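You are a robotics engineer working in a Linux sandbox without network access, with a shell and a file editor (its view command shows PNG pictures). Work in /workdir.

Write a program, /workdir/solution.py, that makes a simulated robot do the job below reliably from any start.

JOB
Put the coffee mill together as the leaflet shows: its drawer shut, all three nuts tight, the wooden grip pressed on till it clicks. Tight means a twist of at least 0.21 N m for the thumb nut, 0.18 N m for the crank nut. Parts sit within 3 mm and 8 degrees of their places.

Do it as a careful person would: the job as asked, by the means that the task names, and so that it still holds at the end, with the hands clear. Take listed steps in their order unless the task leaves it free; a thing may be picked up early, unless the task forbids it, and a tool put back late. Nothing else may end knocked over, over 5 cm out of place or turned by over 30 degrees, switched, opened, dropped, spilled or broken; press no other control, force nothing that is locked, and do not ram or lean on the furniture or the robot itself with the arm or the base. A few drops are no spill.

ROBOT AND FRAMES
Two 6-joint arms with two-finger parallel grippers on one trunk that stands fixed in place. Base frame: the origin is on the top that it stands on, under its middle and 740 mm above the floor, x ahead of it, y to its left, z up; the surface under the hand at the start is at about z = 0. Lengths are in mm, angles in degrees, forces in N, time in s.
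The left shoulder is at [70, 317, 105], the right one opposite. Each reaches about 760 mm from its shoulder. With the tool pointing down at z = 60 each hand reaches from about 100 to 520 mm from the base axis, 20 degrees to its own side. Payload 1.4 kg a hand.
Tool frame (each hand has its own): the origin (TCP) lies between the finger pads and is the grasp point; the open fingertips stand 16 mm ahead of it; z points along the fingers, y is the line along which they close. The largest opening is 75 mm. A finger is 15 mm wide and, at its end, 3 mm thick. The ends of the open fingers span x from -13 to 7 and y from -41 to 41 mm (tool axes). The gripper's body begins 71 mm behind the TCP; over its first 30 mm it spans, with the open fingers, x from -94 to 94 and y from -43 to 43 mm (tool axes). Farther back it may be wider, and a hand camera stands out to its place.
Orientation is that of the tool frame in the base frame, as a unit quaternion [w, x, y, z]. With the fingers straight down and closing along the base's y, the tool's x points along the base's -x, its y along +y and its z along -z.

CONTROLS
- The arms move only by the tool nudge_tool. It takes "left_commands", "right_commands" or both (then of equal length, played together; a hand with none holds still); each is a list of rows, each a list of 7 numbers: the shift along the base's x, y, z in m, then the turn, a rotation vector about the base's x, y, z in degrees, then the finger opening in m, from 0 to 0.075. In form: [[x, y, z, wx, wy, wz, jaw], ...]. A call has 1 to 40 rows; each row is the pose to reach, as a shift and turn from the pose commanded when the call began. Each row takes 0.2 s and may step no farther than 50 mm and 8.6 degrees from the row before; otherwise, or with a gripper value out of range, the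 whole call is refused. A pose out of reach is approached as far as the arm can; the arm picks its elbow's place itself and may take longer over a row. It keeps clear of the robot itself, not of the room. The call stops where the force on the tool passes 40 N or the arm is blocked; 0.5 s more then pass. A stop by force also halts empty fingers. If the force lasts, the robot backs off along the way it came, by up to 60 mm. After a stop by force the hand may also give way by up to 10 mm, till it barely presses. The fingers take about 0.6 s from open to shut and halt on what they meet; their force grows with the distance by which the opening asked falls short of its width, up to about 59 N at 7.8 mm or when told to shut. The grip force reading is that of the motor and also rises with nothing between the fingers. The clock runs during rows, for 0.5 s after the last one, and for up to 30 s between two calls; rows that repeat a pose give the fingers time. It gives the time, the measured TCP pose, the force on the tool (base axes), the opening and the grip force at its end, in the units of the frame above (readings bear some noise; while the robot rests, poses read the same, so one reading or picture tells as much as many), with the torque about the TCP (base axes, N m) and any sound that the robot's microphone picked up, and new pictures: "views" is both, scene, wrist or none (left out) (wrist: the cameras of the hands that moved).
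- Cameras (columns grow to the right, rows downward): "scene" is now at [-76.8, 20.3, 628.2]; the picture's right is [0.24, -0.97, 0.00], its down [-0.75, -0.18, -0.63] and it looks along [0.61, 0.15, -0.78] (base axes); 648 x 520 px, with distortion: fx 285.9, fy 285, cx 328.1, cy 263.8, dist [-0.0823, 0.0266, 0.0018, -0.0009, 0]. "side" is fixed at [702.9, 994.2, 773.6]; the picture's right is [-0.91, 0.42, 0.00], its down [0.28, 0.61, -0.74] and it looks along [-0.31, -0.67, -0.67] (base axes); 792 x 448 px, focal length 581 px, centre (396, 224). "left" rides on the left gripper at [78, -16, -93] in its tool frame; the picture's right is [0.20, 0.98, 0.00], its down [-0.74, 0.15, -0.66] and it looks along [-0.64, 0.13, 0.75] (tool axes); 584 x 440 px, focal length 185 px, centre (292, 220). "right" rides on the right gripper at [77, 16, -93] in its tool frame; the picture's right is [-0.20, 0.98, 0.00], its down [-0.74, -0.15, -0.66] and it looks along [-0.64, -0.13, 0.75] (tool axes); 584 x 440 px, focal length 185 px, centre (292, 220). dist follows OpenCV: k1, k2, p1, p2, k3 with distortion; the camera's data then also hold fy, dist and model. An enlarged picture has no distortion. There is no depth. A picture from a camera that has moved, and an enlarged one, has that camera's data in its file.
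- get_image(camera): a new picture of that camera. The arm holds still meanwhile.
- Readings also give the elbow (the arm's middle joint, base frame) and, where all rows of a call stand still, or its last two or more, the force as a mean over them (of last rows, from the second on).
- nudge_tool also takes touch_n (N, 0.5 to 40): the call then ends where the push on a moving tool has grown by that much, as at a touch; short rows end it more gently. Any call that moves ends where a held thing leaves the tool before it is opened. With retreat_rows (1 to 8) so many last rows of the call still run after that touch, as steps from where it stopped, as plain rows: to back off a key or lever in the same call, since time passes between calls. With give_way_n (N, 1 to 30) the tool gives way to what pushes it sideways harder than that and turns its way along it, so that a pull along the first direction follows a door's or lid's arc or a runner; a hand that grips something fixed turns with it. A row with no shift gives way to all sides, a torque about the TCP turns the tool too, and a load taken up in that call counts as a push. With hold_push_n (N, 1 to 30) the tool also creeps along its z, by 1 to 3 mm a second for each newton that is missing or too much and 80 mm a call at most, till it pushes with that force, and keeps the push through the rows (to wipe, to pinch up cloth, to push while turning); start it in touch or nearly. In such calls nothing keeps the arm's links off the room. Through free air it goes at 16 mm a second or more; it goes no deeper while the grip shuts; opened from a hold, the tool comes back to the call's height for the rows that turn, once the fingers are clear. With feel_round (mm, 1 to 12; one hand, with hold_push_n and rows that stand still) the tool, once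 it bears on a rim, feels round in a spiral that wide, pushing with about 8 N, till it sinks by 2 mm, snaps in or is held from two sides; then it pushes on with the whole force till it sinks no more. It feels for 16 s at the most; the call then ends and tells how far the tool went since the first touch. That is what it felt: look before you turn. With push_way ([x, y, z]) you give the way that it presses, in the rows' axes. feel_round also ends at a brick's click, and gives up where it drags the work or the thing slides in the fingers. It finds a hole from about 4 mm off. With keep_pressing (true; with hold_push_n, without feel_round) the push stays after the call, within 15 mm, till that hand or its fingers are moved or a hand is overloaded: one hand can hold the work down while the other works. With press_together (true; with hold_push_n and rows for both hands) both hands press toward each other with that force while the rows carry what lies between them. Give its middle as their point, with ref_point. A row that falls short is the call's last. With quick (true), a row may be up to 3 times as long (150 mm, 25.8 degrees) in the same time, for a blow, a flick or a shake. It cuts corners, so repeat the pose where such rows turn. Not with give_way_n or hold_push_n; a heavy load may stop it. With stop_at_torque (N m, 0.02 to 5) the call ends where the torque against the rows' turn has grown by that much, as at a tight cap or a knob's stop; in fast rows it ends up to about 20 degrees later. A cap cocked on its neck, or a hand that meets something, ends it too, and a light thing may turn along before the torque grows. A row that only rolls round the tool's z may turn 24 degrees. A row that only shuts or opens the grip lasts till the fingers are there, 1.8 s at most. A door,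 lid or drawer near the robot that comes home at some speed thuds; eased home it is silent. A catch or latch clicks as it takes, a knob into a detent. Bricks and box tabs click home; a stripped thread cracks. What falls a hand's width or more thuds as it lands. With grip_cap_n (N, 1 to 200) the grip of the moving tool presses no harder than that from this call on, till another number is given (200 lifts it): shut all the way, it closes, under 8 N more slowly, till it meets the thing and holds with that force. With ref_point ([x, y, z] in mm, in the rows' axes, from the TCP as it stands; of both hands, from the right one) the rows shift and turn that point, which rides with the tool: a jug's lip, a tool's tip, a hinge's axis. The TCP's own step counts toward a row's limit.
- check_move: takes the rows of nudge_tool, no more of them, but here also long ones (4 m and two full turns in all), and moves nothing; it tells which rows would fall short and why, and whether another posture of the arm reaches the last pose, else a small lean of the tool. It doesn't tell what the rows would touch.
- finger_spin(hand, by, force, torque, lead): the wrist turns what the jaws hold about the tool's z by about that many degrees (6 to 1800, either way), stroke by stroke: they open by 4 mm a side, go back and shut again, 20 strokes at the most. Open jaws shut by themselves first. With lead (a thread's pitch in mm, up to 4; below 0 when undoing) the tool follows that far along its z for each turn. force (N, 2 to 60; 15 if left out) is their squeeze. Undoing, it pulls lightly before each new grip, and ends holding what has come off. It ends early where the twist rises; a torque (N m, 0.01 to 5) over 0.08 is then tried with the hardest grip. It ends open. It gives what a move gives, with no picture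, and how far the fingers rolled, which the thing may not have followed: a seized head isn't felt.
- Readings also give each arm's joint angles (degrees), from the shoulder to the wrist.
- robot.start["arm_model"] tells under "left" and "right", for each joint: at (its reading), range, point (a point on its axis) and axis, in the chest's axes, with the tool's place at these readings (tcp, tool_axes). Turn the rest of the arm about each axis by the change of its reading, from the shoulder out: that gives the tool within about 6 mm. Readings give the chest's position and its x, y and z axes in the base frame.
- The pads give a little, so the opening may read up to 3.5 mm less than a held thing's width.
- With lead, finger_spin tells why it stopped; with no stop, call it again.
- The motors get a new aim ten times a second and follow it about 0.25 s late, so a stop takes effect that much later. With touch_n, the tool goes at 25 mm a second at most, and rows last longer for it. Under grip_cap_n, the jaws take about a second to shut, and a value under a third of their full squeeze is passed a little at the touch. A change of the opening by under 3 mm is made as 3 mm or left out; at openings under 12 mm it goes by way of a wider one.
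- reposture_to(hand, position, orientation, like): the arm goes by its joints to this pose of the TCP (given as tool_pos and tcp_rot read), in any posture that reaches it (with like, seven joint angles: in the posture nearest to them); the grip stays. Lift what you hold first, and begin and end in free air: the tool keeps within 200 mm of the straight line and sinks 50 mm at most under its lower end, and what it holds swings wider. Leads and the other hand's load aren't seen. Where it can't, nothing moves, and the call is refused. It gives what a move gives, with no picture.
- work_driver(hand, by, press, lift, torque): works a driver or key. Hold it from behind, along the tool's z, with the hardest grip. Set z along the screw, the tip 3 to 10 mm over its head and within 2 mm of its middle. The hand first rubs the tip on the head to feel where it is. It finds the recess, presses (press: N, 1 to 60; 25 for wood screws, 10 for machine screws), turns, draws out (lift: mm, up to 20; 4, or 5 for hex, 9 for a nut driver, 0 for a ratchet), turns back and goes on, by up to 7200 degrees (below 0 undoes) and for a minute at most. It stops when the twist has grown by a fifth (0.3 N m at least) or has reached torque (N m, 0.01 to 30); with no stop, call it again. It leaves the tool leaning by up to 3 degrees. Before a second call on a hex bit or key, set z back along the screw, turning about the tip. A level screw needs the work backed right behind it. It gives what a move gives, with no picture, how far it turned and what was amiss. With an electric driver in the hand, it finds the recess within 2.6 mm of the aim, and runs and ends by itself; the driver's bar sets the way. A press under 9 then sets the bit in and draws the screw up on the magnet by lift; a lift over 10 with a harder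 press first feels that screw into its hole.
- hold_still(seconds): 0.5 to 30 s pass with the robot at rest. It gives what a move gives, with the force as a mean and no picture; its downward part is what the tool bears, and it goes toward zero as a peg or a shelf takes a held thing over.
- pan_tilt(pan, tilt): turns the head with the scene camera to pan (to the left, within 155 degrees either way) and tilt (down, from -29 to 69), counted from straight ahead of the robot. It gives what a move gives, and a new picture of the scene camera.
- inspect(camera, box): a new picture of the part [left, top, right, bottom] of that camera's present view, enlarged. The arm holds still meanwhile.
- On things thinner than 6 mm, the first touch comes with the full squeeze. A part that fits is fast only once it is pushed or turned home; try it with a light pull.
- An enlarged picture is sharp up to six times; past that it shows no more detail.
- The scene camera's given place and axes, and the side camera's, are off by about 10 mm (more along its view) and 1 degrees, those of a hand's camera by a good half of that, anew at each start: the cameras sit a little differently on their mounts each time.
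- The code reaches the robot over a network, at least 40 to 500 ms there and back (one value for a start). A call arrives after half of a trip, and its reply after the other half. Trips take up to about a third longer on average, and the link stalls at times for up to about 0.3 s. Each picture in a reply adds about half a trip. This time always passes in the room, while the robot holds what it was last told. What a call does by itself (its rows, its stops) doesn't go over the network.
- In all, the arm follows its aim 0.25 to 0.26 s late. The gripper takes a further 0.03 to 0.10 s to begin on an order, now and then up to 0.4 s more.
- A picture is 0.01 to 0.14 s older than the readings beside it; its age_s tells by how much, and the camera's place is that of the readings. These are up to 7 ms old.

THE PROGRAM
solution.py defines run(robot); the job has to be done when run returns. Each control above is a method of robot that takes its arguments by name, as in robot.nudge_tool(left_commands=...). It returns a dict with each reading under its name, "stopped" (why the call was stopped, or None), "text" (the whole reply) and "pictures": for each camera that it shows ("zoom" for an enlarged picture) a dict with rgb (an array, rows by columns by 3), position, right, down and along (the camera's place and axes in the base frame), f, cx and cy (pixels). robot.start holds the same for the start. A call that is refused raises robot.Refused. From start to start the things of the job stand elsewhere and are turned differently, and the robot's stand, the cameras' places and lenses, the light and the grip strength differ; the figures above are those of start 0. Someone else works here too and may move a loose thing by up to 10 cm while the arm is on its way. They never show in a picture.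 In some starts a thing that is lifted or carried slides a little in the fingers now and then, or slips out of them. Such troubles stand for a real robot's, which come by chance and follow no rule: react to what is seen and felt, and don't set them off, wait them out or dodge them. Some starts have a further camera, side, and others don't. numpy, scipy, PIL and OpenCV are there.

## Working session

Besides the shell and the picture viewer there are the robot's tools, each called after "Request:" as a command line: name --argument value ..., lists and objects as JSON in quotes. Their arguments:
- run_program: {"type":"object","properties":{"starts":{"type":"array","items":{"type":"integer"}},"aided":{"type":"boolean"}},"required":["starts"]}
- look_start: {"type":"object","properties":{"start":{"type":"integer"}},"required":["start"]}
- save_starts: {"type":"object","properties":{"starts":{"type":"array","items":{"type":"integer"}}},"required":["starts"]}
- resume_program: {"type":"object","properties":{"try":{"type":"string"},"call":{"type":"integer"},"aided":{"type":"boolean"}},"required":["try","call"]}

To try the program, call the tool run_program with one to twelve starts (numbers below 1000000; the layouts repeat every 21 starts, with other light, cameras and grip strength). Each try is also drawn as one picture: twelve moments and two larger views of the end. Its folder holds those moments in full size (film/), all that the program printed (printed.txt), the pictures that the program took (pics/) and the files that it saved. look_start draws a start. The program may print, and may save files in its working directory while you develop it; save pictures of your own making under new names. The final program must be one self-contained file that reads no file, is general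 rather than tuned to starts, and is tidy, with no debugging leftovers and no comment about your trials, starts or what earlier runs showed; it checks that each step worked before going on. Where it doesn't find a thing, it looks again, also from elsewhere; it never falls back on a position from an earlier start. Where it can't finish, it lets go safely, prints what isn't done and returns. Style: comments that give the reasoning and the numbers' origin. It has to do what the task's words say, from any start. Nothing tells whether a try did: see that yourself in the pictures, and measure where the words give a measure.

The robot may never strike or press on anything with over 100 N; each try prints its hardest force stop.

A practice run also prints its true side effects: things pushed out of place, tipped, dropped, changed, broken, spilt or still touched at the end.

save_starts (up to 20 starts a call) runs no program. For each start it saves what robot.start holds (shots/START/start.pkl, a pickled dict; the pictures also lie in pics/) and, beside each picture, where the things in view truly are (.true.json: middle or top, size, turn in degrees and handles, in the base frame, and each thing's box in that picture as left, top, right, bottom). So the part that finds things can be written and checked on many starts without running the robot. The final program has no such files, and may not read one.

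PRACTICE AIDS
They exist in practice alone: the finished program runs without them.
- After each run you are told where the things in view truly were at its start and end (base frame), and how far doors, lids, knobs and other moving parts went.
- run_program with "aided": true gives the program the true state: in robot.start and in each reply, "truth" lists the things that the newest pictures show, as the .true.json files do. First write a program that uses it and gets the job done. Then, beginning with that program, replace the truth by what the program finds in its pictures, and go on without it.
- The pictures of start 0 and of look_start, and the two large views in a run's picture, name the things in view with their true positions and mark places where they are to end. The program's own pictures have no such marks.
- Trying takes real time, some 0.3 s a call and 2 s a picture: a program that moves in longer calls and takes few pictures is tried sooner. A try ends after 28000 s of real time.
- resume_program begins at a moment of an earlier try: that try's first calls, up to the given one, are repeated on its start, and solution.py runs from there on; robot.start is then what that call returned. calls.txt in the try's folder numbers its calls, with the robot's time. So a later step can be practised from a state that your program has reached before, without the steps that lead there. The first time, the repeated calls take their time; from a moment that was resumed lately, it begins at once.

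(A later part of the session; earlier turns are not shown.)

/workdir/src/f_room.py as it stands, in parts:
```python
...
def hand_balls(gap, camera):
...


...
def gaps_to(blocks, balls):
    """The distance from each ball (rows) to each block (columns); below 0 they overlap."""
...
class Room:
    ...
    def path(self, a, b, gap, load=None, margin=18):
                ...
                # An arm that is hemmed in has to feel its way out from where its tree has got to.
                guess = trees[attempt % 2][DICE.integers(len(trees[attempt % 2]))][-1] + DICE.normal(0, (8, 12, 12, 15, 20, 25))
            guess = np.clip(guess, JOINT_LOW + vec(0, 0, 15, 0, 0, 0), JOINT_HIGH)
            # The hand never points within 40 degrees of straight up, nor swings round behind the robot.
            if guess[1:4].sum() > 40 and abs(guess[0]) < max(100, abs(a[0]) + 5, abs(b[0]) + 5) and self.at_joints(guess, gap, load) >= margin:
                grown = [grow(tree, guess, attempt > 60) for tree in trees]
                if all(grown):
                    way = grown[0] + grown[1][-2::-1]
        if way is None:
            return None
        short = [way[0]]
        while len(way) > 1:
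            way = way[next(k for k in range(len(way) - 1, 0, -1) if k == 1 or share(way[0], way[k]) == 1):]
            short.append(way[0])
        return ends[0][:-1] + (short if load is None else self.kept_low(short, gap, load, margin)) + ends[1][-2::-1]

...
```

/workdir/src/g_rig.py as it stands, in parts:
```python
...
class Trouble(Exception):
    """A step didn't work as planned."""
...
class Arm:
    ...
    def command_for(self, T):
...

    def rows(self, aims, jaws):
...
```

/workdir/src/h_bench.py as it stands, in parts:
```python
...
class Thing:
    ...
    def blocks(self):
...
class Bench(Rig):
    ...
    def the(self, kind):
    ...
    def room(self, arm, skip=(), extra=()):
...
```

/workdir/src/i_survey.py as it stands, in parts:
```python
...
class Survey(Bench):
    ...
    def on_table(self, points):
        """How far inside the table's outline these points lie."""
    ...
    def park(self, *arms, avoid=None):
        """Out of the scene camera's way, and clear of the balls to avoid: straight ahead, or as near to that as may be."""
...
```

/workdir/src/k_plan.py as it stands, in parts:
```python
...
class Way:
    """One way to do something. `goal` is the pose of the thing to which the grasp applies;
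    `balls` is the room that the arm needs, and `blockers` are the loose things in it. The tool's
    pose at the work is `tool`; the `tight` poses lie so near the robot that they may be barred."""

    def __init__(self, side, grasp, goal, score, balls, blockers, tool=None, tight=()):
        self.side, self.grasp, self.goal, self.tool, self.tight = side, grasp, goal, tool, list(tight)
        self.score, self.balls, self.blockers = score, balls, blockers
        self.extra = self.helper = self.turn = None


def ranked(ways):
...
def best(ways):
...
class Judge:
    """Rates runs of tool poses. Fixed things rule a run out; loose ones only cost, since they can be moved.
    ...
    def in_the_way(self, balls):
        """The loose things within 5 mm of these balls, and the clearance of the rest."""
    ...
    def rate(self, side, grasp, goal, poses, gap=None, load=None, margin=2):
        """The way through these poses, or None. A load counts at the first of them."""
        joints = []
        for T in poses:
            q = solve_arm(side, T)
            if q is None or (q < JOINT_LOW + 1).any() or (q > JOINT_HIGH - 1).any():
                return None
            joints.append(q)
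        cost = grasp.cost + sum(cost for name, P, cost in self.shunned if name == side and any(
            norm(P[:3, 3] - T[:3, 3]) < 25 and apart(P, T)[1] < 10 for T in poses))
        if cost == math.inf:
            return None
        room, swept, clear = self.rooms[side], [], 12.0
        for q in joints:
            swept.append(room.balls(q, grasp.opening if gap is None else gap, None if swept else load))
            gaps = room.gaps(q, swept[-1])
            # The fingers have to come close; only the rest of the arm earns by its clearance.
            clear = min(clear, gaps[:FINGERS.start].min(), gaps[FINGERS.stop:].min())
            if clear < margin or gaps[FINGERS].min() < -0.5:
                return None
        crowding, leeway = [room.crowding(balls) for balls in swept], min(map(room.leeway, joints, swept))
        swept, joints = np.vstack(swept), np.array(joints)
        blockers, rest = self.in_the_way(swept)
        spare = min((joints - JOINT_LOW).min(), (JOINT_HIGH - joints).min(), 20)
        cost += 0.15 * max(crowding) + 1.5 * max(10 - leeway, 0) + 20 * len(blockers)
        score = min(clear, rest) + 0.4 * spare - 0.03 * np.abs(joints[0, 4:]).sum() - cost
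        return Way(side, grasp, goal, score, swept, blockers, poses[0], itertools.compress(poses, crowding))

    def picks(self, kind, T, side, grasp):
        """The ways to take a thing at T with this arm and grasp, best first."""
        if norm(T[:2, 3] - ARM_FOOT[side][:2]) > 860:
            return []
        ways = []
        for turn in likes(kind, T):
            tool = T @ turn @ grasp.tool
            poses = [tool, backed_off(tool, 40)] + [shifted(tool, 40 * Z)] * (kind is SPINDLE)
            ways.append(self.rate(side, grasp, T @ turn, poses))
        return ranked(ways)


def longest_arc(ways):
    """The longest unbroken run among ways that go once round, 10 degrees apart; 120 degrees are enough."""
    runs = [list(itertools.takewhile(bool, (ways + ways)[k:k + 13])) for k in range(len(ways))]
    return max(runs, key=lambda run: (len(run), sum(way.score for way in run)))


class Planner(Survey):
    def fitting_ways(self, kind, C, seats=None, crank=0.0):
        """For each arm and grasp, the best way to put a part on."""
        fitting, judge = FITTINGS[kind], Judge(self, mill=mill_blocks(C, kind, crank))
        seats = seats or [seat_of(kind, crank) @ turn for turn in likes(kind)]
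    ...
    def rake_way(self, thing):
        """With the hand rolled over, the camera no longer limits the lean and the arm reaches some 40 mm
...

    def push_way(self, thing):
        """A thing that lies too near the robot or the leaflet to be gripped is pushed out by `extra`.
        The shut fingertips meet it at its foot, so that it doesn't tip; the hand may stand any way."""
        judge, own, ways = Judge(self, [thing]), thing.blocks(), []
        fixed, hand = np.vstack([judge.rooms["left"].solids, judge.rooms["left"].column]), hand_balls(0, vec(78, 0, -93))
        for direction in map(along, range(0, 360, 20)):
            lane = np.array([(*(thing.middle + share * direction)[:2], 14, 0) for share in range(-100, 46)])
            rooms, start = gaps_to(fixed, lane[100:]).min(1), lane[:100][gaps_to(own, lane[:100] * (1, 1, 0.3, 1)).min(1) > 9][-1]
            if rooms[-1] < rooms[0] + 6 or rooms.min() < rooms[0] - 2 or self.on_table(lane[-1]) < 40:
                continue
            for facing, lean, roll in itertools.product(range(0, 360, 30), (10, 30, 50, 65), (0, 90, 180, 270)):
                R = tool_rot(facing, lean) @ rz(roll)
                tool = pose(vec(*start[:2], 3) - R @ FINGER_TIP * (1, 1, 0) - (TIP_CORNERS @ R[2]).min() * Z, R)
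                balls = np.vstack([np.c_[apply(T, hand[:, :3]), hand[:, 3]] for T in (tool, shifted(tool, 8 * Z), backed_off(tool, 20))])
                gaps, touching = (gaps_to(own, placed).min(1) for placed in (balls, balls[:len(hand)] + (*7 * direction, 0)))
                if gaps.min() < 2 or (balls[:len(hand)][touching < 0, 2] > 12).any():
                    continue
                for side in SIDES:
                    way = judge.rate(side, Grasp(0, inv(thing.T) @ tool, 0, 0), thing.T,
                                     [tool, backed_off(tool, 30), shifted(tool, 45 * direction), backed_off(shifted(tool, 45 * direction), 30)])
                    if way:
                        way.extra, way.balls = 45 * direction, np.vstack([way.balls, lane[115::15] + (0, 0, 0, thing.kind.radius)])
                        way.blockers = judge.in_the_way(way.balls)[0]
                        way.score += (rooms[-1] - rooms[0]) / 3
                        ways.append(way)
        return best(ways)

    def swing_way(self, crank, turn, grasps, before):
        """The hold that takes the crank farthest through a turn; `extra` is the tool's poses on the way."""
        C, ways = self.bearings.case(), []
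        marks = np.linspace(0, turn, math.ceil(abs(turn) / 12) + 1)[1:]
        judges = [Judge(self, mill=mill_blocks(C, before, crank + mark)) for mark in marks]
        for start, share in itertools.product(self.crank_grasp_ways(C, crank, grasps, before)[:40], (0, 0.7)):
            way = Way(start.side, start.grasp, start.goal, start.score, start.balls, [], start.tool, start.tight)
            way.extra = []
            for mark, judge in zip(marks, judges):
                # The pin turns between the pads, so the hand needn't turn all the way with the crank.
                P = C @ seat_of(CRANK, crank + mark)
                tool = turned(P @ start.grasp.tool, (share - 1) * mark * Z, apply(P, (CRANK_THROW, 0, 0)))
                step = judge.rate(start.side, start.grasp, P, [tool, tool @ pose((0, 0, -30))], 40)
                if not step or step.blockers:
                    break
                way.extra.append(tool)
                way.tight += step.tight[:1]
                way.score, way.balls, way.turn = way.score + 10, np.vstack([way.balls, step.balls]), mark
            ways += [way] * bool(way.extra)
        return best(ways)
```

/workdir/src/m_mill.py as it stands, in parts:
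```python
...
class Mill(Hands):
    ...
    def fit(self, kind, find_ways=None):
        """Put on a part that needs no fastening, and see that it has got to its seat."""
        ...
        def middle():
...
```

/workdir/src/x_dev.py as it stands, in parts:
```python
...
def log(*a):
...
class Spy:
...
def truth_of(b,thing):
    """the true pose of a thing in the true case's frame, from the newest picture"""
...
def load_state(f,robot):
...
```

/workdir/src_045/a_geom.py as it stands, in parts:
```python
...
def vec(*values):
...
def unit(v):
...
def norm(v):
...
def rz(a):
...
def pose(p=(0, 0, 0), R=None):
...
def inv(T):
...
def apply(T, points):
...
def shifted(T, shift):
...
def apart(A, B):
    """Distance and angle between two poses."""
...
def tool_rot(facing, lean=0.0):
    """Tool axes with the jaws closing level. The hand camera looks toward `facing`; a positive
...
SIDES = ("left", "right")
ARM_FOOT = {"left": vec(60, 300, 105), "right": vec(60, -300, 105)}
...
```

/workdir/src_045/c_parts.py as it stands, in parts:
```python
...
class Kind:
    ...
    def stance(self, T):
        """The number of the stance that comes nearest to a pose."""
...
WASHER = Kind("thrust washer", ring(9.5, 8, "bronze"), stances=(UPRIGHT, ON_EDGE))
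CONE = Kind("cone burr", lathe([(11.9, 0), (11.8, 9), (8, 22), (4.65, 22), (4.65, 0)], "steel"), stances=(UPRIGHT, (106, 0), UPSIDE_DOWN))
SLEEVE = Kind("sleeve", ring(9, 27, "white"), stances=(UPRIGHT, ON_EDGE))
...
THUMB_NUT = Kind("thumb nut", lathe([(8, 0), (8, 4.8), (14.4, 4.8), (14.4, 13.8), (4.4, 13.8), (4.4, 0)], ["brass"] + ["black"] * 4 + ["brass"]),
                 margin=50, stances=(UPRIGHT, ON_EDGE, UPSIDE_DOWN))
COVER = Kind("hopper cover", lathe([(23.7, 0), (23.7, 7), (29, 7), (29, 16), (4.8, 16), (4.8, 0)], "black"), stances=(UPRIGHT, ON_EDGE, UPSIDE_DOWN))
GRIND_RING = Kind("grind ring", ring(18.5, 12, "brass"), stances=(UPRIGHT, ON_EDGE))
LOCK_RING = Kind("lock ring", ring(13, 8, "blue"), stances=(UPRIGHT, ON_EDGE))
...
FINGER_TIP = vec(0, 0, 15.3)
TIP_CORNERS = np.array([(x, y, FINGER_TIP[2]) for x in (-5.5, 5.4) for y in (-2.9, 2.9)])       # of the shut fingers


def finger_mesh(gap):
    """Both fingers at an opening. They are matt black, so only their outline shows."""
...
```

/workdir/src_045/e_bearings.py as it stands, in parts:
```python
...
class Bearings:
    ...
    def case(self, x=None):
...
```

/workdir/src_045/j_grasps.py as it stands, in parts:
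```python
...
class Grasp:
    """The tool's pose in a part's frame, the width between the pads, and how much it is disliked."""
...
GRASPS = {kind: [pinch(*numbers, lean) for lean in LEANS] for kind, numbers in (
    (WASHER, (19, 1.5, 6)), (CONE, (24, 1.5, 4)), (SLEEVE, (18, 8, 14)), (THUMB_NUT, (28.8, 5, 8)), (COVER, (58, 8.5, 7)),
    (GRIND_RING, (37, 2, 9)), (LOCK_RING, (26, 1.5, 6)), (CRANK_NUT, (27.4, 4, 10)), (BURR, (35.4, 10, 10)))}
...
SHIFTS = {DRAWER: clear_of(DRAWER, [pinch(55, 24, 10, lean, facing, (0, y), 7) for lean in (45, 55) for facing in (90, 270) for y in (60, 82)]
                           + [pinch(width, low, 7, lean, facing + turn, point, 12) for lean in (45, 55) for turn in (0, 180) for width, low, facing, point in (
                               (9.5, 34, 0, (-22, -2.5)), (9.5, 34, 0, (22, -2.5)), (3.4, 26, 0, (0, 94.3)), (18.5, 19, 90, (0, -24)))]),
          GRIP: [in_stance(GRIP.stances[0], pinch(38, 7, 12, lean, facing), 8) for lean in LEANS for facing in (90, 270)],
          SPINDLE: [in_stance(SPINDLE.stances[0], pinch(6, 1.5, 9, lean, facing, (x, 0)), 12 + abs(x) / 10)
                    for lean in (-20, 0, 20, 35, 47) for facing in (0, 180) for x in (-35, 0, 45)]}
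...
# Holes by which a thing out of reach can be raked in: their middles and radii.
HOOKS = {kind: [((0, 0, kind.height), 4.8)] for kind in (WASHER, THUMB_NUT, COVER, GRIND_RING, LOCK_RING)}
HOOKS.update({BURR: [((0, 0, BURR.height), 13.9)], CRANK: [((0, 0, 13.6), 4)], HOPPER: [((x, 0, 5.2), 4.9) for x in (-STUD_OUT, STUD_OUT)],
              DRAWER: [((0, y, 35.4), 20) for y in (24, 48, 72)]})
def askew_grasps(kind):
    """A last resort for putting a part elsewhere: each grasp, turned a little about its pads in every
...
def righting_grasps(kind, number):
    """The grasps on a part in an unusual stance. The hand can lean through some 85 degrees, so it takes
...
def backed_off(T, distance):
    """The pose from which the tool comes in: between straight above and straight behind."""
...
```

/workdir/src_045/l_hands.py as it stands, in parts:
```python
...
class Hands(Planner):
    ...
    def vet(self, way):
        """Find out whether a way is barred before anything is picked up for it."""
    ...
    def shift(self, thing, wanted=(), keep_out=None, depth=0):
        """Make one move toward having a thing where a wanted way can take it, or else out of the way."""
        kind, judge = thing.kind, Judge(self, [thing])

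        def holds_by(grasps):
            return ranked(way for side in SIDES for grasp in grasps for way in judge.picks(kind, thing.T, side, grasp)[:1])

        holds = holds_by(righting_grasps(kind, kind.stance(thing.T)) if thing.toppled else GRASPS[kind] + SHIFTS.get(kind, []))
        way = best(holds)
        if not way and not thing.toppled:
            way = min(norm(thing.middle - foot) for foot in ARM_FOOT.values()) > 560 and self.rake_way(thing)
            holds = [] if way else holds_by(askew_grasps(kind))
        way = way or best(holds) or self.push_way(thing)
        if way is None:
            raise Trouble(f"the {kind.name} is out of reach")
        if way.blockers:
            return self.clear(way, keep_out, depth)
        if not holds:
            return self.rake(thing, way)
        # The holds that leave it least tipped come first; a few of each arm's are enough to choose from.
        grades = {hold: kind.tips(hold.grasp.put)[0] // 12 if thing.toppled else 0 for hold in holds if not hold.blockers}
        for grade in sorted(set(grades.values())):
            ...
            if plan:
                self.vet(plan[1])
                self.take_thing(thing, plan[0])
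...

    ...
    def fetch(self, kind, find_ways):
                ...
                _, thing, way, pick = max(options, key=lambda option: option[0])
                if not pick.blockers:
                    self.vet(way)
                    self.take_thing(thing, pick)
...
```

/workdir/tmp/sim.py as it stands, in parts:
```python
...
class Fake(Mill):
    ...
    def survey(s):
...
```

```bash
cd /workdir && cat > tmp/t8.py <<'E'
from tmp.sim import *
import builtins
for k,kind,xs,ys in ((10,WASHER,range(-6,135,20),range(203,102,-20)),(1,CONE,range(118,220,20),range(332,191,-20))):
    b=Fake(k); b.survey(); t=b.the(kind); builtins.print(k,t.middle,[ (o.kind.name,o.middle[:2].round()) for o in b.things if norm(o.middle-t.middle)<200])
    j=Judge(b,[t]); t0=time.process_time(); n=0
    builtins.print('    ',*['%5d'%x for x in xs])
    for y in ys:
        row=[]
        for x in xs:
            T=shifted(t.T,np.r_[vec(x,y)-t.middle[:2],0]); n+=1
            w=best(way for side in SIDES for grasp in GRASPS[kind] for way in j.picks(kind,T,side,grasp)[:1])
            row.append('%4.0f%s'%(w.score,w.side[0]) if w else '    .')
        builtins.print('%4d'%y,*row)
    builtins.print((time.process_time()-t0)/n)
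E
./py tmp/t8.py; grep -n "def insist" -A48 src/m_mill.py; grep -n "def may_reach" -A16 src/g_rig.py
```

```text
10 [ 34. 183.   4.] [('thrust washer', array([ 34., 183.])), ('thumb nut', array([214., 158.])), ('crank nut', array([132.,  24.]))]
        -6    14    34    54    74    94   114   134
 203    6l     .     .     .     .     .    6l   15l
 183   11l    5l     .     .     .   -1r   13l   16l
 163   15l   13l    3l    5r   13r   15r   16r   18l
 143   17l   17l   16l   16l   17l   17l   18l   20l
 123   17l   15l   16l   17l   18l   19l   20l   20l
 103   15l   14l   14l   16l   18l   18l   20l   20l
0.17234704297916667
1 [138. 272.  11.] [('outer burr', array([166., 411.])), ('cone burr', array([138., 272.])), ('grind ring', array([220., 180.])), ('lock ring', array([154., 194.])), ('crank arm', array([276., 363.])), ('wooden grip', array([240., 263.]))]
       118   138   158   178   198   218
 332     .  -17l    7l   16l   19l   19l
 312     .     .   11l   16l   19l   19l
 292     .     .   11l   15l   15l   15l
 272     .     .   10l   13l   -1l   -1l
 252  -36r   -7l   14l   15l   13l    8r
 232   -7l    5r   13l   18l   17l   19r
 212    8l    9r   11l   14l   16r   17r
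 192   11l   10l   13l   19l   -0l   -0r
0.12415414302083332
437:    def insist(self, step, *arguments):
438-        """Try a step up to ten times; a move that the controller turned down counts a third.
439-        A way that went wrong is liked less after that."""
440-        troubles = bars = 0
441-        for arm in self.arms.values():
442-            arm.barred = []
443-        while True:
444-            self.under_way = None
445-            try:
446-                if troubles:
447-                    self.recover()
448-                if step != self.survey:
449-                    self.check_things()
450-                while True:
451-                    try:
452-                        return step(*arguments)
453-                    except Barred as bar:
454-                        self.troubled(bar)
455-                        bars += 1
456-                        if bars > 60:
457-                            raise
458-            except Exception as trouble:        # a fit or a plan may also fail numerically, and work from the next picture
459-                print(f"Trouble: {trouble}")
460-                self.troubled(trouble)
461-                turned_down = "meet the robot" in str(trouble) and not isinstance(trouble, Barred)
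462-                troubles += 1 / 3 if turned_down else 1
463-                if troubles >= 10:
464-                    raise
465-                if self.under_way:
466-                    self.shunned.append((self.under_way.side, self.under_way.tool, math.inf if self.under_way.tight and turned_down else 6))
467-
468-    def troubled(self, trouble):
469-        pass
470-
471-    def steps(self):
472-        def mill(span, cranks=(0,)):
473-            return lambda C: self.suits_mill(C, span, cranks)
474-
475-        def both(C):
476-            return self.suits_drawer(C) and mill(70)(C)
477-
478-        # A slide isn't exact, so it aims at something to spare. The leaflet has the crank over the right-hand thumb nut.
479-        other_cranks = (0, 90, 180, 270)
480-        return [("find the parts", self.survey),
481-                ("make way for the drawer", self.place_case, (both, self.suits_drawer)),
482-                ("put the drawer in", self.insert_drawer),
483-                ("shut the drawer", self.shut_drawer),
484-                ("bring the case within reach", self.place_case, (mill(70), mill(50)), (mill(70, other_cranks), mill(50, other_cranks))),
485-                *((f"put the {kind.name} on", self.fit, kind) for kind in (BURR, SPINDLE, WASHER, CONE, SLEEVE, HOPPER)),
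65:    def may_reach(self, T, jaw):
66-        """The straight way there may well be barred while the pose isn't; but not just before it."""
67-        text = self.rig.robot.check_move(**self.rows([self.command_for(T)], [jaw]))["text"]
68-        short = re.search(r"would meet[^;]*; short by ([\d.]+)", text)
69-        return "no clear posture" not in text and not (short and float(short[1]) < 15)
70-
71-    def play(self, aims, jaws=None, pressing=False, **options):
72-        """Send commanded poses as rows, with an opening for each. Only a stop on torque is no trouble."""
73-        jaws = np.broadcast_to(self.jaw if jaws is None else jaws, len(aims))
74-        for first in range(0, len(aims), 40):
75-            part = slice(first, first + 40)
76-            try:
77-                reply = self.rig.take(self.rig.robot.nudge_tool(**self.rows(aims[part], jaws[part]), **options))
78-            except self.rig.robot.Refused as refusal:
79-                raise Trouble(f"a move was refused: {refusal}") from refusal
80-            self.aim, self.jaw = aims[part][-1], float(jaws[part][-1])
81-            distance, angle = apart(self.aim, self.read)
```

```bash
cd /workdir && cp -r src src_047 && cat > tmp/e1.py <<'E'
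from tmp.ed import *
f='src/k_plan.py'
cut(f,'    def push_way(self, thing):','    def swing_way(', '''    def lanes(self, thing, judge):
        """The three straight slides that best get a thing away from the robot, the leaflet or the case.
        Each is given with its worth, which is mostly how well the thing can be picked up at its end."""
        fixed, lanes = np.vstack([judge.rooms["left"].solids, judge.rooms["left"].column]), []
        for direction, length in itertools.product(map(along, range(0, 360, 20)), (40, 70)):
            lane = np.array([(*(thing.middle + share * direction)[:2], 14, thing.kind.radius) for share in np.linspace(0, length, 8)])
            rooms = gaps_to(fixed, lane).min(1)
            if rooms[-1] > rooms[0] + 6 and rooms.min() > rooms[0] - 2 and self.on_table(lane[-1]) > 40:
                hold = best(judge.holds(thing.kind, shifted(thing.T, length * direction), moving_grasps(thing)))
                worth = (hold.score if hold else -40) + (rooms[-1] - rooms[0] - length) / 6 - length / 15 - 20 * len(judge.in_the_way(lane[1:])[0])
                lanes.append((worth, length * direction, lane[1:]))
        return sorted(lanes, key=lambda lane: -lane[0])[:3]

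    def slide_way(self, thing):
        """A thing that lies too near something to be gripped is slid out by `extra` with the shut fingers.
        They hook into its hole, or push at its foot so that it doesn't tip; the hand may stand any way."""
        judge, own, hand, ways = Judge(self, [thing]), thing.blocks(), hand_balls(0, vec(78, 0, -93)), []

        def hooks(R, direction):
            """A corner or a short edge goes 2 mm into the hole; a long edge wouldn't fit."""
            corners = TIP_CORNERS @ R.T
            lowest = corners[corners[:, 2] < corners[:, 2].min() + 2.2]
            if thing.toppled or cdist(lowest, lowest).max() > 7 or -R[2, 2] + 0.9 * R[2, 0] < 0.35:
                return []
            point = vec(*lowest[:, :2].mean(0), lowest[:, 2].min())
            return [pose(apply(thing.T, hole) + (radius - 4.8) * direction - 2 * Z - point, R) for hole, radius in HOOKS.get(thing.kind, ())]

        def pushes(R, direction):
            behind = np.array([(*(thing.middle + share * direction)[:2], 4, 0) for share in range(-100, 0)])
            start = behind[gaps_to(own, behind).min(1) > 9][-1]
            tool = pose(vec(*start[:2], 3) - R @ FINGER_TIP * (1, 1, 0) - (TIP_CORNERS @ R[2]).min() * Z, R)
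            balls = np.vstack([np.c_[apply(T, hand[:, :3]), hand[:, 3]] for T in (tool, shifted(tool, 8 * Z), backed_off(tool, 20))])
            gaps, touching = (gaps_to(own, placed).min(1) for placed in (balls, balls[:len(hand)] + (*7 * direction, 0)))
            return [tool] if gaps.min() >= 2 and (balls[:len(hand)][touching < 0, 2] <= 12).all() else []

        for worth, slide, lane in self.lanes(thing, judge):
            for facing, lean, roll in itertools.product(range(0, 360, 30), (10, 30, 45, 60), (0, 45, 90, 180, 270, 315)):
                R = tool_rot(facing, lean) @ rz(roll)
                for side, tool in itertools.product(SIDES, hooks(R, unit(slide)) + pushes(R, unit(slide))):
                    end = shifted(tool, slide + 5 * unit(slide))
                    way = judge.rate(side, Grasp(0, inv(thing.T) @ tool, 0, 0), thing.T, [tool, backed_off(tool, 30), end, backed_off(end, 30)])
                    if way:
                        way.extra, way.balls, way.worth = end[:3, 3] - tool[:3, 3], np.vstack([way.balls, lane]), worth
                        way.blockers = judge.in_the_way(way.balls)[0]
                        ways.append(way)
        return max(ways, key=lambda way: way.score + way.worth, default=None)

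''')
sub(f,'''        return ranked(ways)


def longest_arc''','''        return ranked(ways)

    def holds(self, kind, T, grasps):
        """The best way for each arm and each of these grasps."""
        return ranked(way for side in SIDES for grasp in grasps for way in self.picks(kind, T, side, grasp)[:1])


def moving_grasps(thing):
    """The grasps with which a thing can be put elsewhere."""
    return righting_grasps(thing.kind, thing.kind.stance(thing.T)) if thing.toppled else GRASPS[thing.kind] + SHIFTS.get(thing.kind, [])


def longest_arc''')
sub('src/j_grasps.py','for kind in (WASHER, THUMB_NUT, COVER, GRIND_RING, LOCK_RING)}\nHOOKS','for kind in (WASHER, CONE, THUMB_NUT, COVER, GRIND_RING, LOCK_RING)}\nHOOKS')
E
PYTHONPATH=. python3 tmp/e1.py; cat > tmp/t9.py <<'E'
from tmp.sim import *
import builtins
for k,kind in ((10,WASHER),(1,CONE),(15,CONE),(15,THUMB_NUT),(14,SLEEVE),(19,SLEEVE)):
    b=Fake(k); b.survey()
    t=min([t for t in b.things if t.kind is kind],key=lambda t:t.middle[0]); j=Judge(b,[t]); t0=time.process_time()
    h=best(j.holds(kind,t.T,moving_grasps(t)))
    w=b.slide_way(t)
    builtins.print(k,kind.name,t.middle.round(),'hold',h and D(h),'slide',w and (D(w),w.extra.round(),round(w.worth),(w.tool[:3,3]-t.middle).round(),w.tool[:3,2].round(2),w.tool[:3,0].round(2),[x.kind.name for x in w.blockers]),'cpu %.1f'%(time.process_time()-t0))
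E
./py tmp/t9.py
```

```text
Traceback (most recent call last):
  File "/workdir/tmp/e1.py", line 3, in <module>
    cut(f,'    def push_way(self, thing):','    def swing_way(', '''    def lanes(self, thing, judge):
    ~~~^^^^^^^^^^^^^^^^^^^^^^^^^^^^^^^^^^^^^^^^^^^^^^^^^^^^^^^^^^^^^^^^^^^^^^^^^^^^^^^^^^^^^^^^^^^^^^^
  File "/workdir/tmp/ed.py", line 5, in cut
    p='/workdir/src/'+p+'.py'; s=open(p).read(); i=s.index(a); j=s.index(b,i) if b else len(s); open(p,'w').write(s[:i]+new+s[j:])
                                 ~~~~^^^
FileNotFoundError: [Errno 2] No such file or directory: '/workdir/src/src/k_plan.py.py'
Traceback (most recent call last):
  File "/workdir/tmp/t9.py", line 6, in <module>
    h=best(j.holds(kind,t.T,moving_grasps(t)))
           ^^^^^^^
AttributeError: 'Judge' object has no attribute 'holds'
```

```bash
cd /workdir && sed -i "s#'src/k_plan.py'#'k_plan'#; s#'src/j_grasps.py'#'j_grasps'#" tmp/e1.py && PYTHONPATH=. python3 tmp/e1.py && ./py tmp/t9.py
```

```text
10 thrust washer [ 34. 183.   4.] hold None slide ('(left lean 30 sc -8 )', array([  8., -44.,   0.]), 13, array([-4., -4., 18.]), array([ 0.5 ,  0.  , -0.87]), array([-0.61,  0.71, -0.35]), []) cpu 4.3
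1 cone burr [138. 272.  11.] hold None slide ('(left lean 30 sc 1 )', array([ 34., -29.,   0.]), 13, array([ 3.,  1., 25.]), array([-0.43, -0.25, -0.87]), array([-0.75, -0.43,  0.5 ]), []) cpu 3.2
15 cone burr [  75. -164.   11.] hold (right lean 20 sc 10 ) slide ('(left lean 30 sc 10 )', array([ 8., 44.,  0.]), 16, array([ 3.,  1., 25.]), array([-0.43, -0.25, -0.87]), array([ 0.75,  0.43, -0.5 ]), []) cpu 4.0
15 thumb nut [ 137. -268.    7.] hold None slide ('(left lean 30 sc -4 )', array([42., 15.,  0.]), 14, array([ 4.,  4., 21.]), array([-0.  , -0.5 , -0.87]), array([-0.71,  0.61, -0.35]), []) cpu 2.6
14 sleeve [ 78. -30.  14.] hold (right lean 41 sc 13 ) slide None cpu 5.4
19 sleeve [ 79. -18.  14.] hold (right lean 41 sc 12 ) slide None cpu 5.1
```

```bash
cd /workdir && cat > tmp/e1.py <<'E'
from tmp.ed import *
cut('k_plan','        def hooks(R, direction):','        def pushes(','''        def hooks(R, direction):
            """A corner goes 2 mm into the hole, if the edges that run from it let it."""
            points = TIP_EDGES @ R.T
            inside = points[points[:, 2] < points[:, 2].min() + 2]
            point = vec(*(inside.min(0) + inside.max(0))[:2] / 2, inside[:, 2].min())
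            fits = not thing.toppled and cdist(inside[:, :2], [point[:2]]).max() < 4.2
            return [pose(apply(thing.T, hole) + (radius - 4.8) * direction - 2 * Z - point, R) for hole, radius in HOOKS.get(thing.kind, ()) if fits]

''')
sub('c_parts','''# of the shut fingers
''','''# of the shut fingers
TIP_EDGES = np.vstack([np.linspace(corner, end, 25) for corner in TIP_CORNERS for end in (
    corner * (-1, 1, 1), corner * (1, -1, 1), vec(10.5 if corner[0] > 0 else -17.3, 1.4 * corner[1], 2.4))])
''')
sub('k_plan','(10, 30, 45, 60), (0, 45, 90, 180, 270, 315)','(10, 30, 45, 60), range(0, 360, 45)')
E
PYTHONPATH=. python3 tmp/e1.py && ./py tmp/t9.py
```

```text
10 thrust washer [ 34. 183.   4.] hold None slide ('(right lean 45 sc -15 )', array([  8., -44.,   0.]), 13, array([ 5., -6., 16.]), array([-0.61,  0.35, -0.71]), array([ 0.79,  0.36, -0.5 ]), []) cpu 4.3
1 cone burr [138. 272.  11.] hold None slide ('(right lean 45 sc 11 )', array([ 34., -29.,   0.]), 13, array([ 6., -5., 24.]), array([-0.35,  0.61, -0.71]), array([-0.36, -0.79, -0.5 ]), []) cpu 3.3
15 cone burr [  75. -164.   11.] hold (right lean 20 sc 10 ) slide ('(left lean 45 sc 13 )', array([ 8., 44.,  0.]), 16, array([ 6.,  5., 24.]), array([-0.35, -0.61, -0.71]), array([-0.36,  0.79, -0.5 ]), []) cpu 4.3
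15 thumb nut [ 137. -268.    7.] hold None slide None cpu 2.8
14 sleeve [ 78. -30.  14.] hold (right lean 41 sc 13 ) slide None cpu 5.9
19 sleeve [ 79. -18.  14.] hold (right lean 41 sc 12 ) slide None cpu 5.7
```

```bash
cd /workdir && cat > tmp/e1.py <<'E'
from tmp.ed import *
sub('k_plan','A corner goes 2 mm into the hole, if the edges that run from it let it.','A corner is aimed 2 mm into the hole, if the edges that run from it let it get 1.4 mm in.')
sub('k_plan','points[:, 2].min() + 2]','points[:, 2].min() + 1.4]')
E
PYTHONPATH=. python3 tmp/e1.py && ./py tmp/t9.py
```

```text
10 thrust washer [ 34. 183.   4.] hold None slide ('(left lean 30 sc -15 )', array([  8., -44.,   0.]), 13, array([ 2., -4., 18.]), array([-0.43,  0.25, -0.87]), array([ 0.88,  0.31, -0.35]), []) cpu 5.1
1 cone burr [138. 272.  11.] hold None slide ('(right lean 45 sc 11 )', array([ 34., -29.,   0.]), 13, array([ 6., -5., 24.]), array([-0.35,  0.61, -0.71]), array([-0.36, -0.79, -0.5 ]), []) cpu 3.8
15 cone burr [  75. -164.   11.] hold (right lean 20 sc 10 ) slide ('(left lean 45 sc 13 )', array([ 8., 44.,  0.]), 16, array([ 6.,  5., 24.]), array([-0.35, -0.61, -0.71]), array([-0.36,  0.79, -0.5 ]), []) cpu 4.9
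15 thumb nut [ 137. -268.    7.] hold None slide ('(left lean 30 sc -13 )', array([42., 15.,  0.]), 14, array([ 2.,  3., 21.]), array([-0.  , -0.5 , -0.87]), array([-0.71,  0.61, -0.35]), []) cpu 3.1
14 sleeve [ 78. -30.  14.] hold (right lean 41 sc 13 ) slide None cpu 6.1
19 sleeve [ 79. -18.  14.] hold (right lean 41 sc 12 ) slide None cpu 6.0
```

```bash
cd /workdir && cat > tmp/e1.py <<'E'
from tmp.ed import *
cut('l_hands','        kind, judge = thing.kind, Judge(self, [thing])\n\n        def holds_by','        if way is None:\n            raise Trouble(f"the {kind.name} is out','''        kind, judge = thing.kind, Judge(self, [thing])
        holds = judge.holds(kind, thing.T, moving_grasps(thing))
        way = best(holds)
        if not way and not thing.toppled:
            way = min(norm(thing.middle - foot) for foot in ARM_FOOT.values()) > 560 and self.rake_way(thing)
            holds = [] if way else judge.holds(kind, thing.T, askew_grasps(kind))
        way = way or best(holds)
        slide = (not way or way.cramped) and self.slide_way(thing)
        if slide and (not way or slide.leeway > way.leeway):
            way, holds = slide, []
''')
sub('l_hands','''                if not pick.blockers:
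                    self.vet(way)''','''                if not pick.blockers and (thing.in_block or not pick.cramped):
                    self.vet(way)''')
sub('k_plan','''pose at the work is `tool`; the `tight` poses lie so near the robot that they may be barred."""

    def __init__(self, side, grasp, goal, score, balls, blockers, tool=None, tight=()):
        self.side, self.grasp, self.goal, self.tool, self.tight = side, grasp, goal, tool, list(tight)
        self.score, self.balls, self.blockers = score, balls, blockers
''','''pose at the work is `tool`; the `tight` poses lie so near the robot that they may be barred,
    and if the way is `cramped` they likely are."""

    def __init__(self, side, grasp, goal, score, balls, blockers, tool=None, tight=(), leeway=30.0):
        self.side, self.grasp, self.goal, self.tool, self.tight = side, grasp, goal, tool, list(tight)
        self.score, self.balls, self.blockers, self.leeway, self.cramped = score, balls, blockers, leeway, leeway < 3
''')
sub('k_plan','itertools.compress(poses, crowding))','itertools.compress(poses, crowding), leeway)')
sub('k_plan','''                        way.extra, way.balls, way.worth = end[:3, 3] - tool[:3, 3], np.vstack([way.balls, lane]), worth
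                        way.blockers = judge.in_the_way(way.balls)[0]
                        ways.append(way)
        return max(ways, key=lambda way: way.score + way.worth, default=None)''','''                        way.extra, way.balls, way.score = end[:3, 3] - tool[:3, 3], np.vstack([way.balls, lane]), way.score + worth
                        way.blockers = judge.in_the_way(way.balls)[0]
                        ways.append(way)
        return best(ways)''')
sub('m_mill','bars > 60','bars > 100')
E
PYTHONPATH=. python3 tmp/e1.py && sed -i 's/D(w),w.extra.round(),round(w.worth)/D(w),w.extra.round(),round(w.leeway,1)/' tmp/t9.py && ./py tmp/t9.py; (./py tmp/t7.py a > tmp/o1.txt &  ./py tmp/t7.py b > tmp/o2.txt; wait); cat tmp/o1.txt tmp/o2.txt
```

```text
10 thrust washer [ 34. 183.   4.] hold None slide ('(left lean 30 sc -1 )', array([  8., -44.,   0.]), np.float64(-1.3), array([ 2., -4., 18.]), array([-0.43,  0.25, -0.87]), array([ 0.88,  0.31, -0.35]), []) cpu 4.5
1 cone burr [138. 272.  11.] hold None slide ('(right lean 45 sc 25 )', array([ 34., -29.,   0.]), np.float64(12.2), array([ 6., -5., 24.]), array([-0.35,  0.61, -0.71]), array([-0.36, -0.79, -0.5 ]), []) cpu 3.3
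15 cone burr [  75. -164.   11.] hold (right lean 20 sc 10 ) slide ('(left lean 45 sc 29 )', array([ 8., 44.,  0.]), np.float64(8.8), array([ 6.,  5., 24.]), array([-0.35, -0.61, -0.71]), array([-0.36,  0.79, -0.5 ]), []) cpu 4.3
15 thumb nut [ 137. -268.    7.] hold None slide ('(left lean 30 sc 1 )', array([42., 15.,  0.]), np.float64(-1.5), array([ 2.,  3., 21.]), array([-0.  , -0.5 , -0.87]), array([-0.71,  0.61, -0.35]), []) cpu 2.8
14 sleeve [ 78. -30.  14.] hold (right lean 41 sc 13 ) slide None cpu 5.6
19 sleeve [ 79. -18.  14.] hold (right lean 41 sc 12 ) slide None cpu 5.4
10 thrust washer [ 34. 183.] FAILED the thrust washer is out of reach cpu 115 troubles 18 ['RAKE thrust washer (left lean 30 sc -1 ) [ 34. 183.] [  7.81 -44.32   0.  ]', 'RAKE thrust washer (right lean 45 sc -3 ) [ 34. 183.] [ -7.81 -44.32   0.  ', 'RAKE thrust washer (left lean 30 sc -3 ) [ 34. 183.] [  7.81 -44.32   0.  ]', 'RAKE thrust washer (left lean 30 sc -4 ) [ 34. 183.] [  7.81 -44.32   0.  ]', 'RAKE thrust washer (right lean 30 sc -5 ) [ 34. 183.] [  7.81 -44.32   0.  ']
10 thrust washer [ 34. 183.] FAILED the thrust washer is out of reach cpu 65 troubles 11 ['RAKE thrust washer (left lean 45 sc -14 ) [ 34. 183.] [  7.81 -44.32   0.  ']
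10 thrust washer [ 34. 183.] FAILED the thrust washer is out of reach cpu 88 troubles 13 ['RAKE thrust washer (right lean 30 sc 5 ) [ 34. 183.] [ 37.5  -64.95   0.  ]', 'take sleeve (left lean 15 sc 20 ) [194.  55.]', 'PUT DOWN sleeve [ 165. -125.]', 'RAKE thrust washer (right lean 45 sc 3 ) [ 34. 183.] [ 37.5  -64.95   0.  ]', 'take crank nut (left lean 0 sc 19 ) [132.  24.]']
10 thrust washer [ 34. 183.] FAILED the thrust washer is out of reach cpu 66 troubles 11 ['RAKE thrust washer (left lean 45 sc -12 ) [ 34. 183.] [  7.81 -44.32   0.  ']
10 thrust washer [ 34. 183.] OK cpu 5 troubles 0 ['RAKE thrust washer (left lean 30 sc 20 ) [ 34. 183.] [ -7.81 -44.32   0.  ]', 'take thrust washer (left lean 28 sc -3 ) [ 30.09 160.84]']
1 cone burr [138. 272.] OK cpu 7 troubles 0 ['RAKE cone burr (right lean 45 sc 25 ) [138. 272.] [ 34.47 -28.93   0.  ]', 'take cone burr (left lean 0 sc 6 ) [155.24 257.54]', 'PUT DOWN cone burr [290. 500.]', 'take cone burr (left lean 35 sc 20 ) [290. 500.]']
1 cone burr [138. 272.] OK cpu 7 troubles 0 ['RAKE cone burr (right lean 45 sc 25 ) [138. 272.] [ 34.47 -28.93   0.  ]', 'take cone burr (left lean 0 sc 3 ) [155.24 257.54]', 'PUT DOWN cone burr [290. 500.]', 'take cone burr (left lean 35 sc 20 ) [290. 500.]']
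1 cone burr [138. 272.] OK cpu 7 troubles 0 ['RAKE cone burr (right lean 45 sc 20 ) [138. 272.] [ 34.47 -28.93   0.  ]', 'take cone burr (left lean 20 sc -1 ) [155.24 257.54]', 'PUT DOWN cone burr [290. 500.]', 'take cone burr (left lean 35 sc 20 ) [290. 500.]']
1 cone burr [138. 272.] OK cpu 7 troubles 0 ['RAKE cone burr (left lean 30 sc 17 ) [138. 272.] [ 34.47 -28.93   0.  ]', 'take cone burr (left lean 0 sc 5 ) [155.24 257.54]', 'PUT DOWN cone burr [290. 500.]', 'take cone burr (left lean 35 sc 20 ) [290. 500.]']
1 cone burr [138. 272.] OK cpu 2 troubles 0 ['take cone burr (left lean 20 sc 0 ) [138. 272.]', 'PUT DOWN cone burr [290. 500.]', 'take cone burr (left lean 35 sc 20 ) [290. 500.]']
```

```bash
cd /workdir && grep -h "thrust washer" runs/*start{10,31,52,73,115,178}/log.txt 2>/dev/null | head -0; for d in runs/*_start{10,31,52,73,115,178}; do [ -d $d ] && echo $d $(grep -m1 -h "washer" $d/log.txt | cut -c1-150); done; grep -n "def slide_way" -A42 src/k_plan.py; cat src/x_dev.py | sed -n 95,130p
```

```text
runs/004_start10
runs/008_start31
runs/027_start31
runs/031_start31 FOUND thrust washer [ 35. 183.6 4. ] 0 v30
runs/032_start31 FOUND thrust washer [ 34.5 184.1 4. ] 0 v31
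runs/034_start52 FOUND thrust washer [ 32.8 183.4 4. ] 0 v27
runs/038_start73 FOUND thrust washer [ 34. 185.1 4. ] 0 v30
runs/042_start115 FOUND thrust washer [ 34.7 183.1 4. ] 0 v27
runs/046_start178 FOUND thrust washer [ 34.4 183.1 4. ] 0 v29
runs/047_start178
322:    def slide_way(self, thing):
323-        """A thing that lies too near something to be gripped is slid out by `extra` with the shut fingers.
324-        They hook into its hole, or push at its foot so that it doesn't tip; the hand may stand any way."""
325-        judge, own, hand, ways = Judge(self, [thing]), thing.blocks(), hand_balls(0, vec(78, 0, -93)), []
326-
327-        def hooks(R, direction):
328-            """A corner is aimed 2 mm into the hole, if the edges that run from it let it get 1.4 mm in."""
329-            points = TIP_EDGES @ R.T
330-            inside = points[points[:, 2] < points[:, 2].min() + 1.4]
331-            point = vec(*(inside.min(0) + inside.max(0))[:2] / 2, inside[:, 2].min())
332-            fits = not thing.toppled and cdist(inside[:, :2], [point[:2]]).max() < 4.2
333-            return [pose(apply(thing.T, hole) + (radius - 4.8) * direction - 2 * Z - point, R) for hole, radius in HOOKS.get(thing.kind, ()) if fits]
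334-
335-        def pushes(R, direction):
336-            behind = np.array([(*(thing.middle + share * direction)[:2], 4, 0) for share in range(-100, 0)])
337-            start = behind[gaps_to(own, behind).min(1) > 9][-1]
338-            tool = pose(vec(*start[:2], 3) - R @ FINGER_TIP * (1, 1, 0) - (TIP_CORNERS @ R[2]).min() * Z, R)
339-            balls = np.vstack([np.c_[apply(T, hand[:, :3]), hand[:, 3]] for T in (tool, shifted(tool, 8 * Z), backed_off(tool, 20))])
340-            gaps, touching = (gaps_to(own, placed).min(1) for placed in (balls, balls[:len(hand)] + (*7 * direction, 0)))
341-            return [tool] if gaps.min() >= 2 and (balls[:len(hand)][touching < 0, 2] <= 12).all() else []
342-
343-        for worth, slide, lane in self.lanes(thing, judge):
344-            for facing, lean, roll in itertools.product(range(0, 360, 30), (10, 30, 45, 60), range(0, 360, 45)):
345-                R = tool_rot(facing, lean) @ rz(roll)
346-                for side, tool in itertools.product(SIDES, hooks(R, unit(slide)) + pushes(R, unit(slide))):
347-                    end = shifted(tool, slide + 5 * unit(slide))
348-                    way = judge.rate(side, Grasp(0, inv(thing.T) @ tool, 0, 0), thing.T, [tool, backed_off(tool, 30), end, backed_off(end, 30)])
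349-                    if way:
350-                        way.extra, way.balls, way.score = end[:3, 3] - tool[:3, 3], np.vstack([way.balls, lane]), way.score + worth
351-                        way.blockers = judge.in_the_way(way.balls)[0]
352-                        ways.append(way)
353-        return best(ways)
354-
355-    def swing_way(self, crank, turn, grasps, before):
356-        """The hold that takes the crank farthest through a turn; `extra` is the tool's poses on the way."""
357-        C, ways = self.bearings.case(), []
358-        marks = np.linspace(0, turn, math.ceil(abs(turn) / 12) + 1)[1:]
359-        judges = [Judge(self, mill=mill_blocks(C, before, crank + mark)) for mark in marks]
360-        for start, share in itertools.product(self.crank_grasp_ways(C, crank, grasps, before)[:40], (0, 0.7)):
361-            way = Way(start.side, start.grasp, start.goal, start.score, start.balls, [], start.tool, start.tight)
362-            way.extra = []
363-            for mark, judge in zip(marks, judges):
364-                # The pin turns between the pads, so the hand needn't turn all the way with the crank.
Mill.troubled=_troubled
def _shared():
    g=globals(); out={n:v for n,v in g.items() if isinstance(v,(Kind,type)) and n[0]!='_'}
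    for k,gs in GRASPS.items(): out.update({'%s/%d'%(k.name,i):x for i,x in enumerate(gs+SHIFTS.get(k,[]))})
    return out
def dump(b,tag):
    b.take(b.robot.hold_still(seconds=0.5)); ids={id(v):n for n,v in _shared().items()}; ids[id(b.robot)]='robot'
    class P(pickle.Pickler):
        def persistent_id(s,o): return ids.get(id(o))
    lenses=b.lenses; b.lenses={n:{k:(v if k!='rgb' else np.broadcast_to(np.uint8(0),v.shape[:2]+(0,))) for k,v in l.items()} for n,l in lenses.items()}
    P(open('state_%s.pkl'%tag,'wb')).dump((b,TRUTH,b.robot.calls,b.robot.n)); b.lenses=lenses
def load_state(f,robot):
    sh=_shared(); sh['robot']=robot
    class U(pickle.Unpickler):
        def persistent_load(s,n): return sh[n]
    b,t,robot.calls,robot.n=U(open(f,'rb')).load(); TRUTH.update(t)
    b.__dict__.setdefault('refuted',[]); b.__dict__.setdefault('spindle_drawn',False)
    for x in b.arms.values(): x.__dict__.setdefault('barred',[])
    for x in b.things: x.__dict__.setdefault('faint',False); x.__dict__.setdefault('tumbled',False); x.__dict__.setdefault('unsure',False)
    return b
def report(b):
    if not b.robot.truth: return
    b.robot.get_image(camera='scene')
    for t in b.things:
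        if t.seat is not None: log('END',t.kind.name,truth_of(b,t))
def drive(b,first=0,last=99):
    steps=b.steps()
    try:
        for k,step in list(enumerate(steps))[first:last]:
            log('STEP',k,step[0],_at(b),'cpu %.0f'%time.process_time(),'real %.0f'%(time.time()-_T0)); b.insist(*step[1:]); dump(b,k+1); log('   state',k+1,'call',b.robot.calls)
        log('ALL DONE',_at(b))
    except Trouble as e: log('FAILED',_at(b),e); print('FAILED',e)
    except Exception: log('CRASH',_at(b),traceback.format_exc()); print('CRASH'); return
    b.stand_clear(); report(b); import resource; log('FINISHED',_at(b),'rss',resource.getrusage(resource.RUSAGE_SELF).ru_maxrss//1024,'cpu %.0f'%time.process_time(),'real %.0f'%(time.time()-_T0))
def run(robot):
    drive(Mill(Spy(robot)))grep: runs/004_start10/log.txt: No such file or directory
```

```bash
cd /workdir && cat > tmp/e1.py <<'E'
from tmp.ed import *
cut('k_plan','    def slide_way(self, thing):','    def swing_way(','''    def slide_ways(self, thing):
        """A thing that lies too near something to be gripped is slid out by `extra` with the shut fingers.
        They hook into its hole, or push at its foot so that it doesn't tip; the hand may stand any way."""
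        judge, own, hand, ways = Judge(self, [thing]), thing.blocks(), hand_balls(0, vec(78, 0, -93)), []

        def hooks(R, direction):
            """A corner is aimed 2 mm into the hole, if the edges that run from it let it get 1.4 mm in.
            It keeps to the side on which it is going to pull, which is the side with more room."""
            points = TIP_EDGES @ R.T
            inside = points[points[:, 2] < points[:, 2].min() + 1.4]
            point = vec(*(inside.min(0) + inside.max(0))[:2] / 2, inside[:, 2].min())
            fits = not thing.toppled and cdist(inside[:, :2], [point[:2]]).max() < 4.2
            ahead = ((inside - point) @ direction).max()
            return [pose(apply(thing.T, hole) + (radius - 0.5 - ahead) * direction - 2 * Z - point, R) for hole, radius in HOOKS.get(thing.kind, ()) if fits]

        def pushes(R, direction):
            behind = np.array([(*(thing.middle + share * direction)[:2], 4, 0) for share in range(-100, 0)])
            start = behind[gaps_to(own, behind).min(1) > 9][-1]
            tool = pose(vec(*start[:2], 3) - R @ FINGER_TIP * (1, 1, 0) - (TIP_CORNERS @ R[2]).min() * Z, R)
            balls = np.vstack([np.c_[apply(T, hand[:, :3]), hand[:, 3]] for T in (tool, shifted(tool, 8 * Z), backed_off(tool, 20))])
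            gaps, touching = (gaps_to(own, placed).min(1) for placed in (balls, balls[:len(hand)] + (*7 * direction, 0)))
            return [tool] if gaps.min() >= 2 and (balls[:len(hand)][touching < 0, 2] <= 12).all() else []

        for worth, slide, lane in self.lanes(thing, judge):
            for facing, lean, roll in itertools.product(range(0, 360, 20), (12, 25, 35, 48, 62), range(0, 360, 30)):
                R = tool_rot(facing, lean) @ rz(roll)
                for side, tool in itertools.product(SIDES, hooks(R, unit(slide)) + pushes(R, unit(slide))):
                    end = shifted(tool, slide + 5 * unit(slide))
                    way = judge.rate(side, Grasp(0, inv(thing.T) @ tool, 0, 0), thing.T, [tool, backed_off(tool, 30), end, backed_off(end, 30)])
                    if way:
                        way.extra, way.balls, way.score = end[:3, 3] - tool[:3, 3], np.vstack([way.balls, lane]), way.score + worth
                        way.blockers = judge.in_the_way(way.balls)[0]
                        ways.append(way)
        return ranked(ways)

''')
sub('l_hands','self.slide_way(thing)','best(self.slide_ways(thing))')
E
PYTHONPATH=. python3 tmp/e1.py; sed -i 's/b.slide_way(t)/best(b.slide_ways(t))/' tmp/t9.py; ./py tmp/t9.py
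cat > tmp/x4.py <<'E'


def run(robot):
    b=load_state('/workdir/runs/046_start178/state_7.pkl',Spy(robot)); t=b.the(WASHER); b.park()
    log('washer',t.middle,truth_of(b,t))
    ways=b.slide_ways(t); log(len(ways),'ways')
    seen=[]
    for w in ways:
        if any(s==w.side and apart(T,w.tool)[1]<5 for s,T in seen): continue
        seen.append((w.side,w.tool))
        if len(seen)>40: break
        arm=b.arms[w.side]
        text=b.robot.check_move(**arm.rows([arm.command_for(w.tool)],[0]))['text']
        log(w.side,'sc %.0f lee %.1f'%(w.score,w.leeway),'z',w.tool[:3,2].round(2),'x',w.tool[:3,0].round(2),'cmd off',(arm.command_for(w.tool)[:3,3]-w.tool[:3,3]).round(1),'|',text[:230].replace('\n',' '))
E
./mk tmp/x4.py
```

```text
10 thrust washer [ 34. 183.   4.] hold None slide ('(right lean 35 sc 9 )', array([ -8., -44.,   0.]), np.float64(0.5), array([-0., -9., 17.]), array([-0.29,  0.5 , -0.82]), array([-0.95, -0.08,  0.29]), []) cpu 6.7
1 cone burr [138. 272.  11.] hold None slide ('(right lean 48 sc 25 )', array([ 34., -29.,   0.]), np.float64(13.6), array([ 4., -7., 24.]), array([-0.13,  0.73, -0.67]), array([-0.39, -0.66, -0.64]), []) cpu 5.2
15 cone burr [  75. -164.   11.] hold (right lean 20 sc 10 ) slide ('(left lean 48 sc 31 )', array([ 8., 44.,  0.]), np.float64(11.6), array([ 5.,  7., 24.]), array([-0.37, -0.64, -0.67]), array([-0.14,  0.75, -0.64]), []) cpu 6.2
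15 thumb nut [ 137. -268.    7.] hold None slide ('(left lean 35 sc 19 )', array([42., 15.,  0.]), np.float64(14.4), array([ 5.,  5., 20.]), array([-0.1 , -0.56, -0.82]), array([-0.78,  0.55, -0.29]), []) cpu 4.6
14 sleeve [ 78. -30.  14.] hold (right lean 41 sc 13 ) slide ('(left lean 48 sc -13 )', array([ 57., -48.,   0.]), np.float64(2.0), array([-13.,  23.,   2.]), array([-0.13, -0.73, -0.67]), array([-0.98,  0.17,  0.  ]), ['cone burr']) cpu 6.9
19 sleeve [ 79. -18.  14.] hold (right lean 41 sc 12 ) slide None cpu 7.0
```

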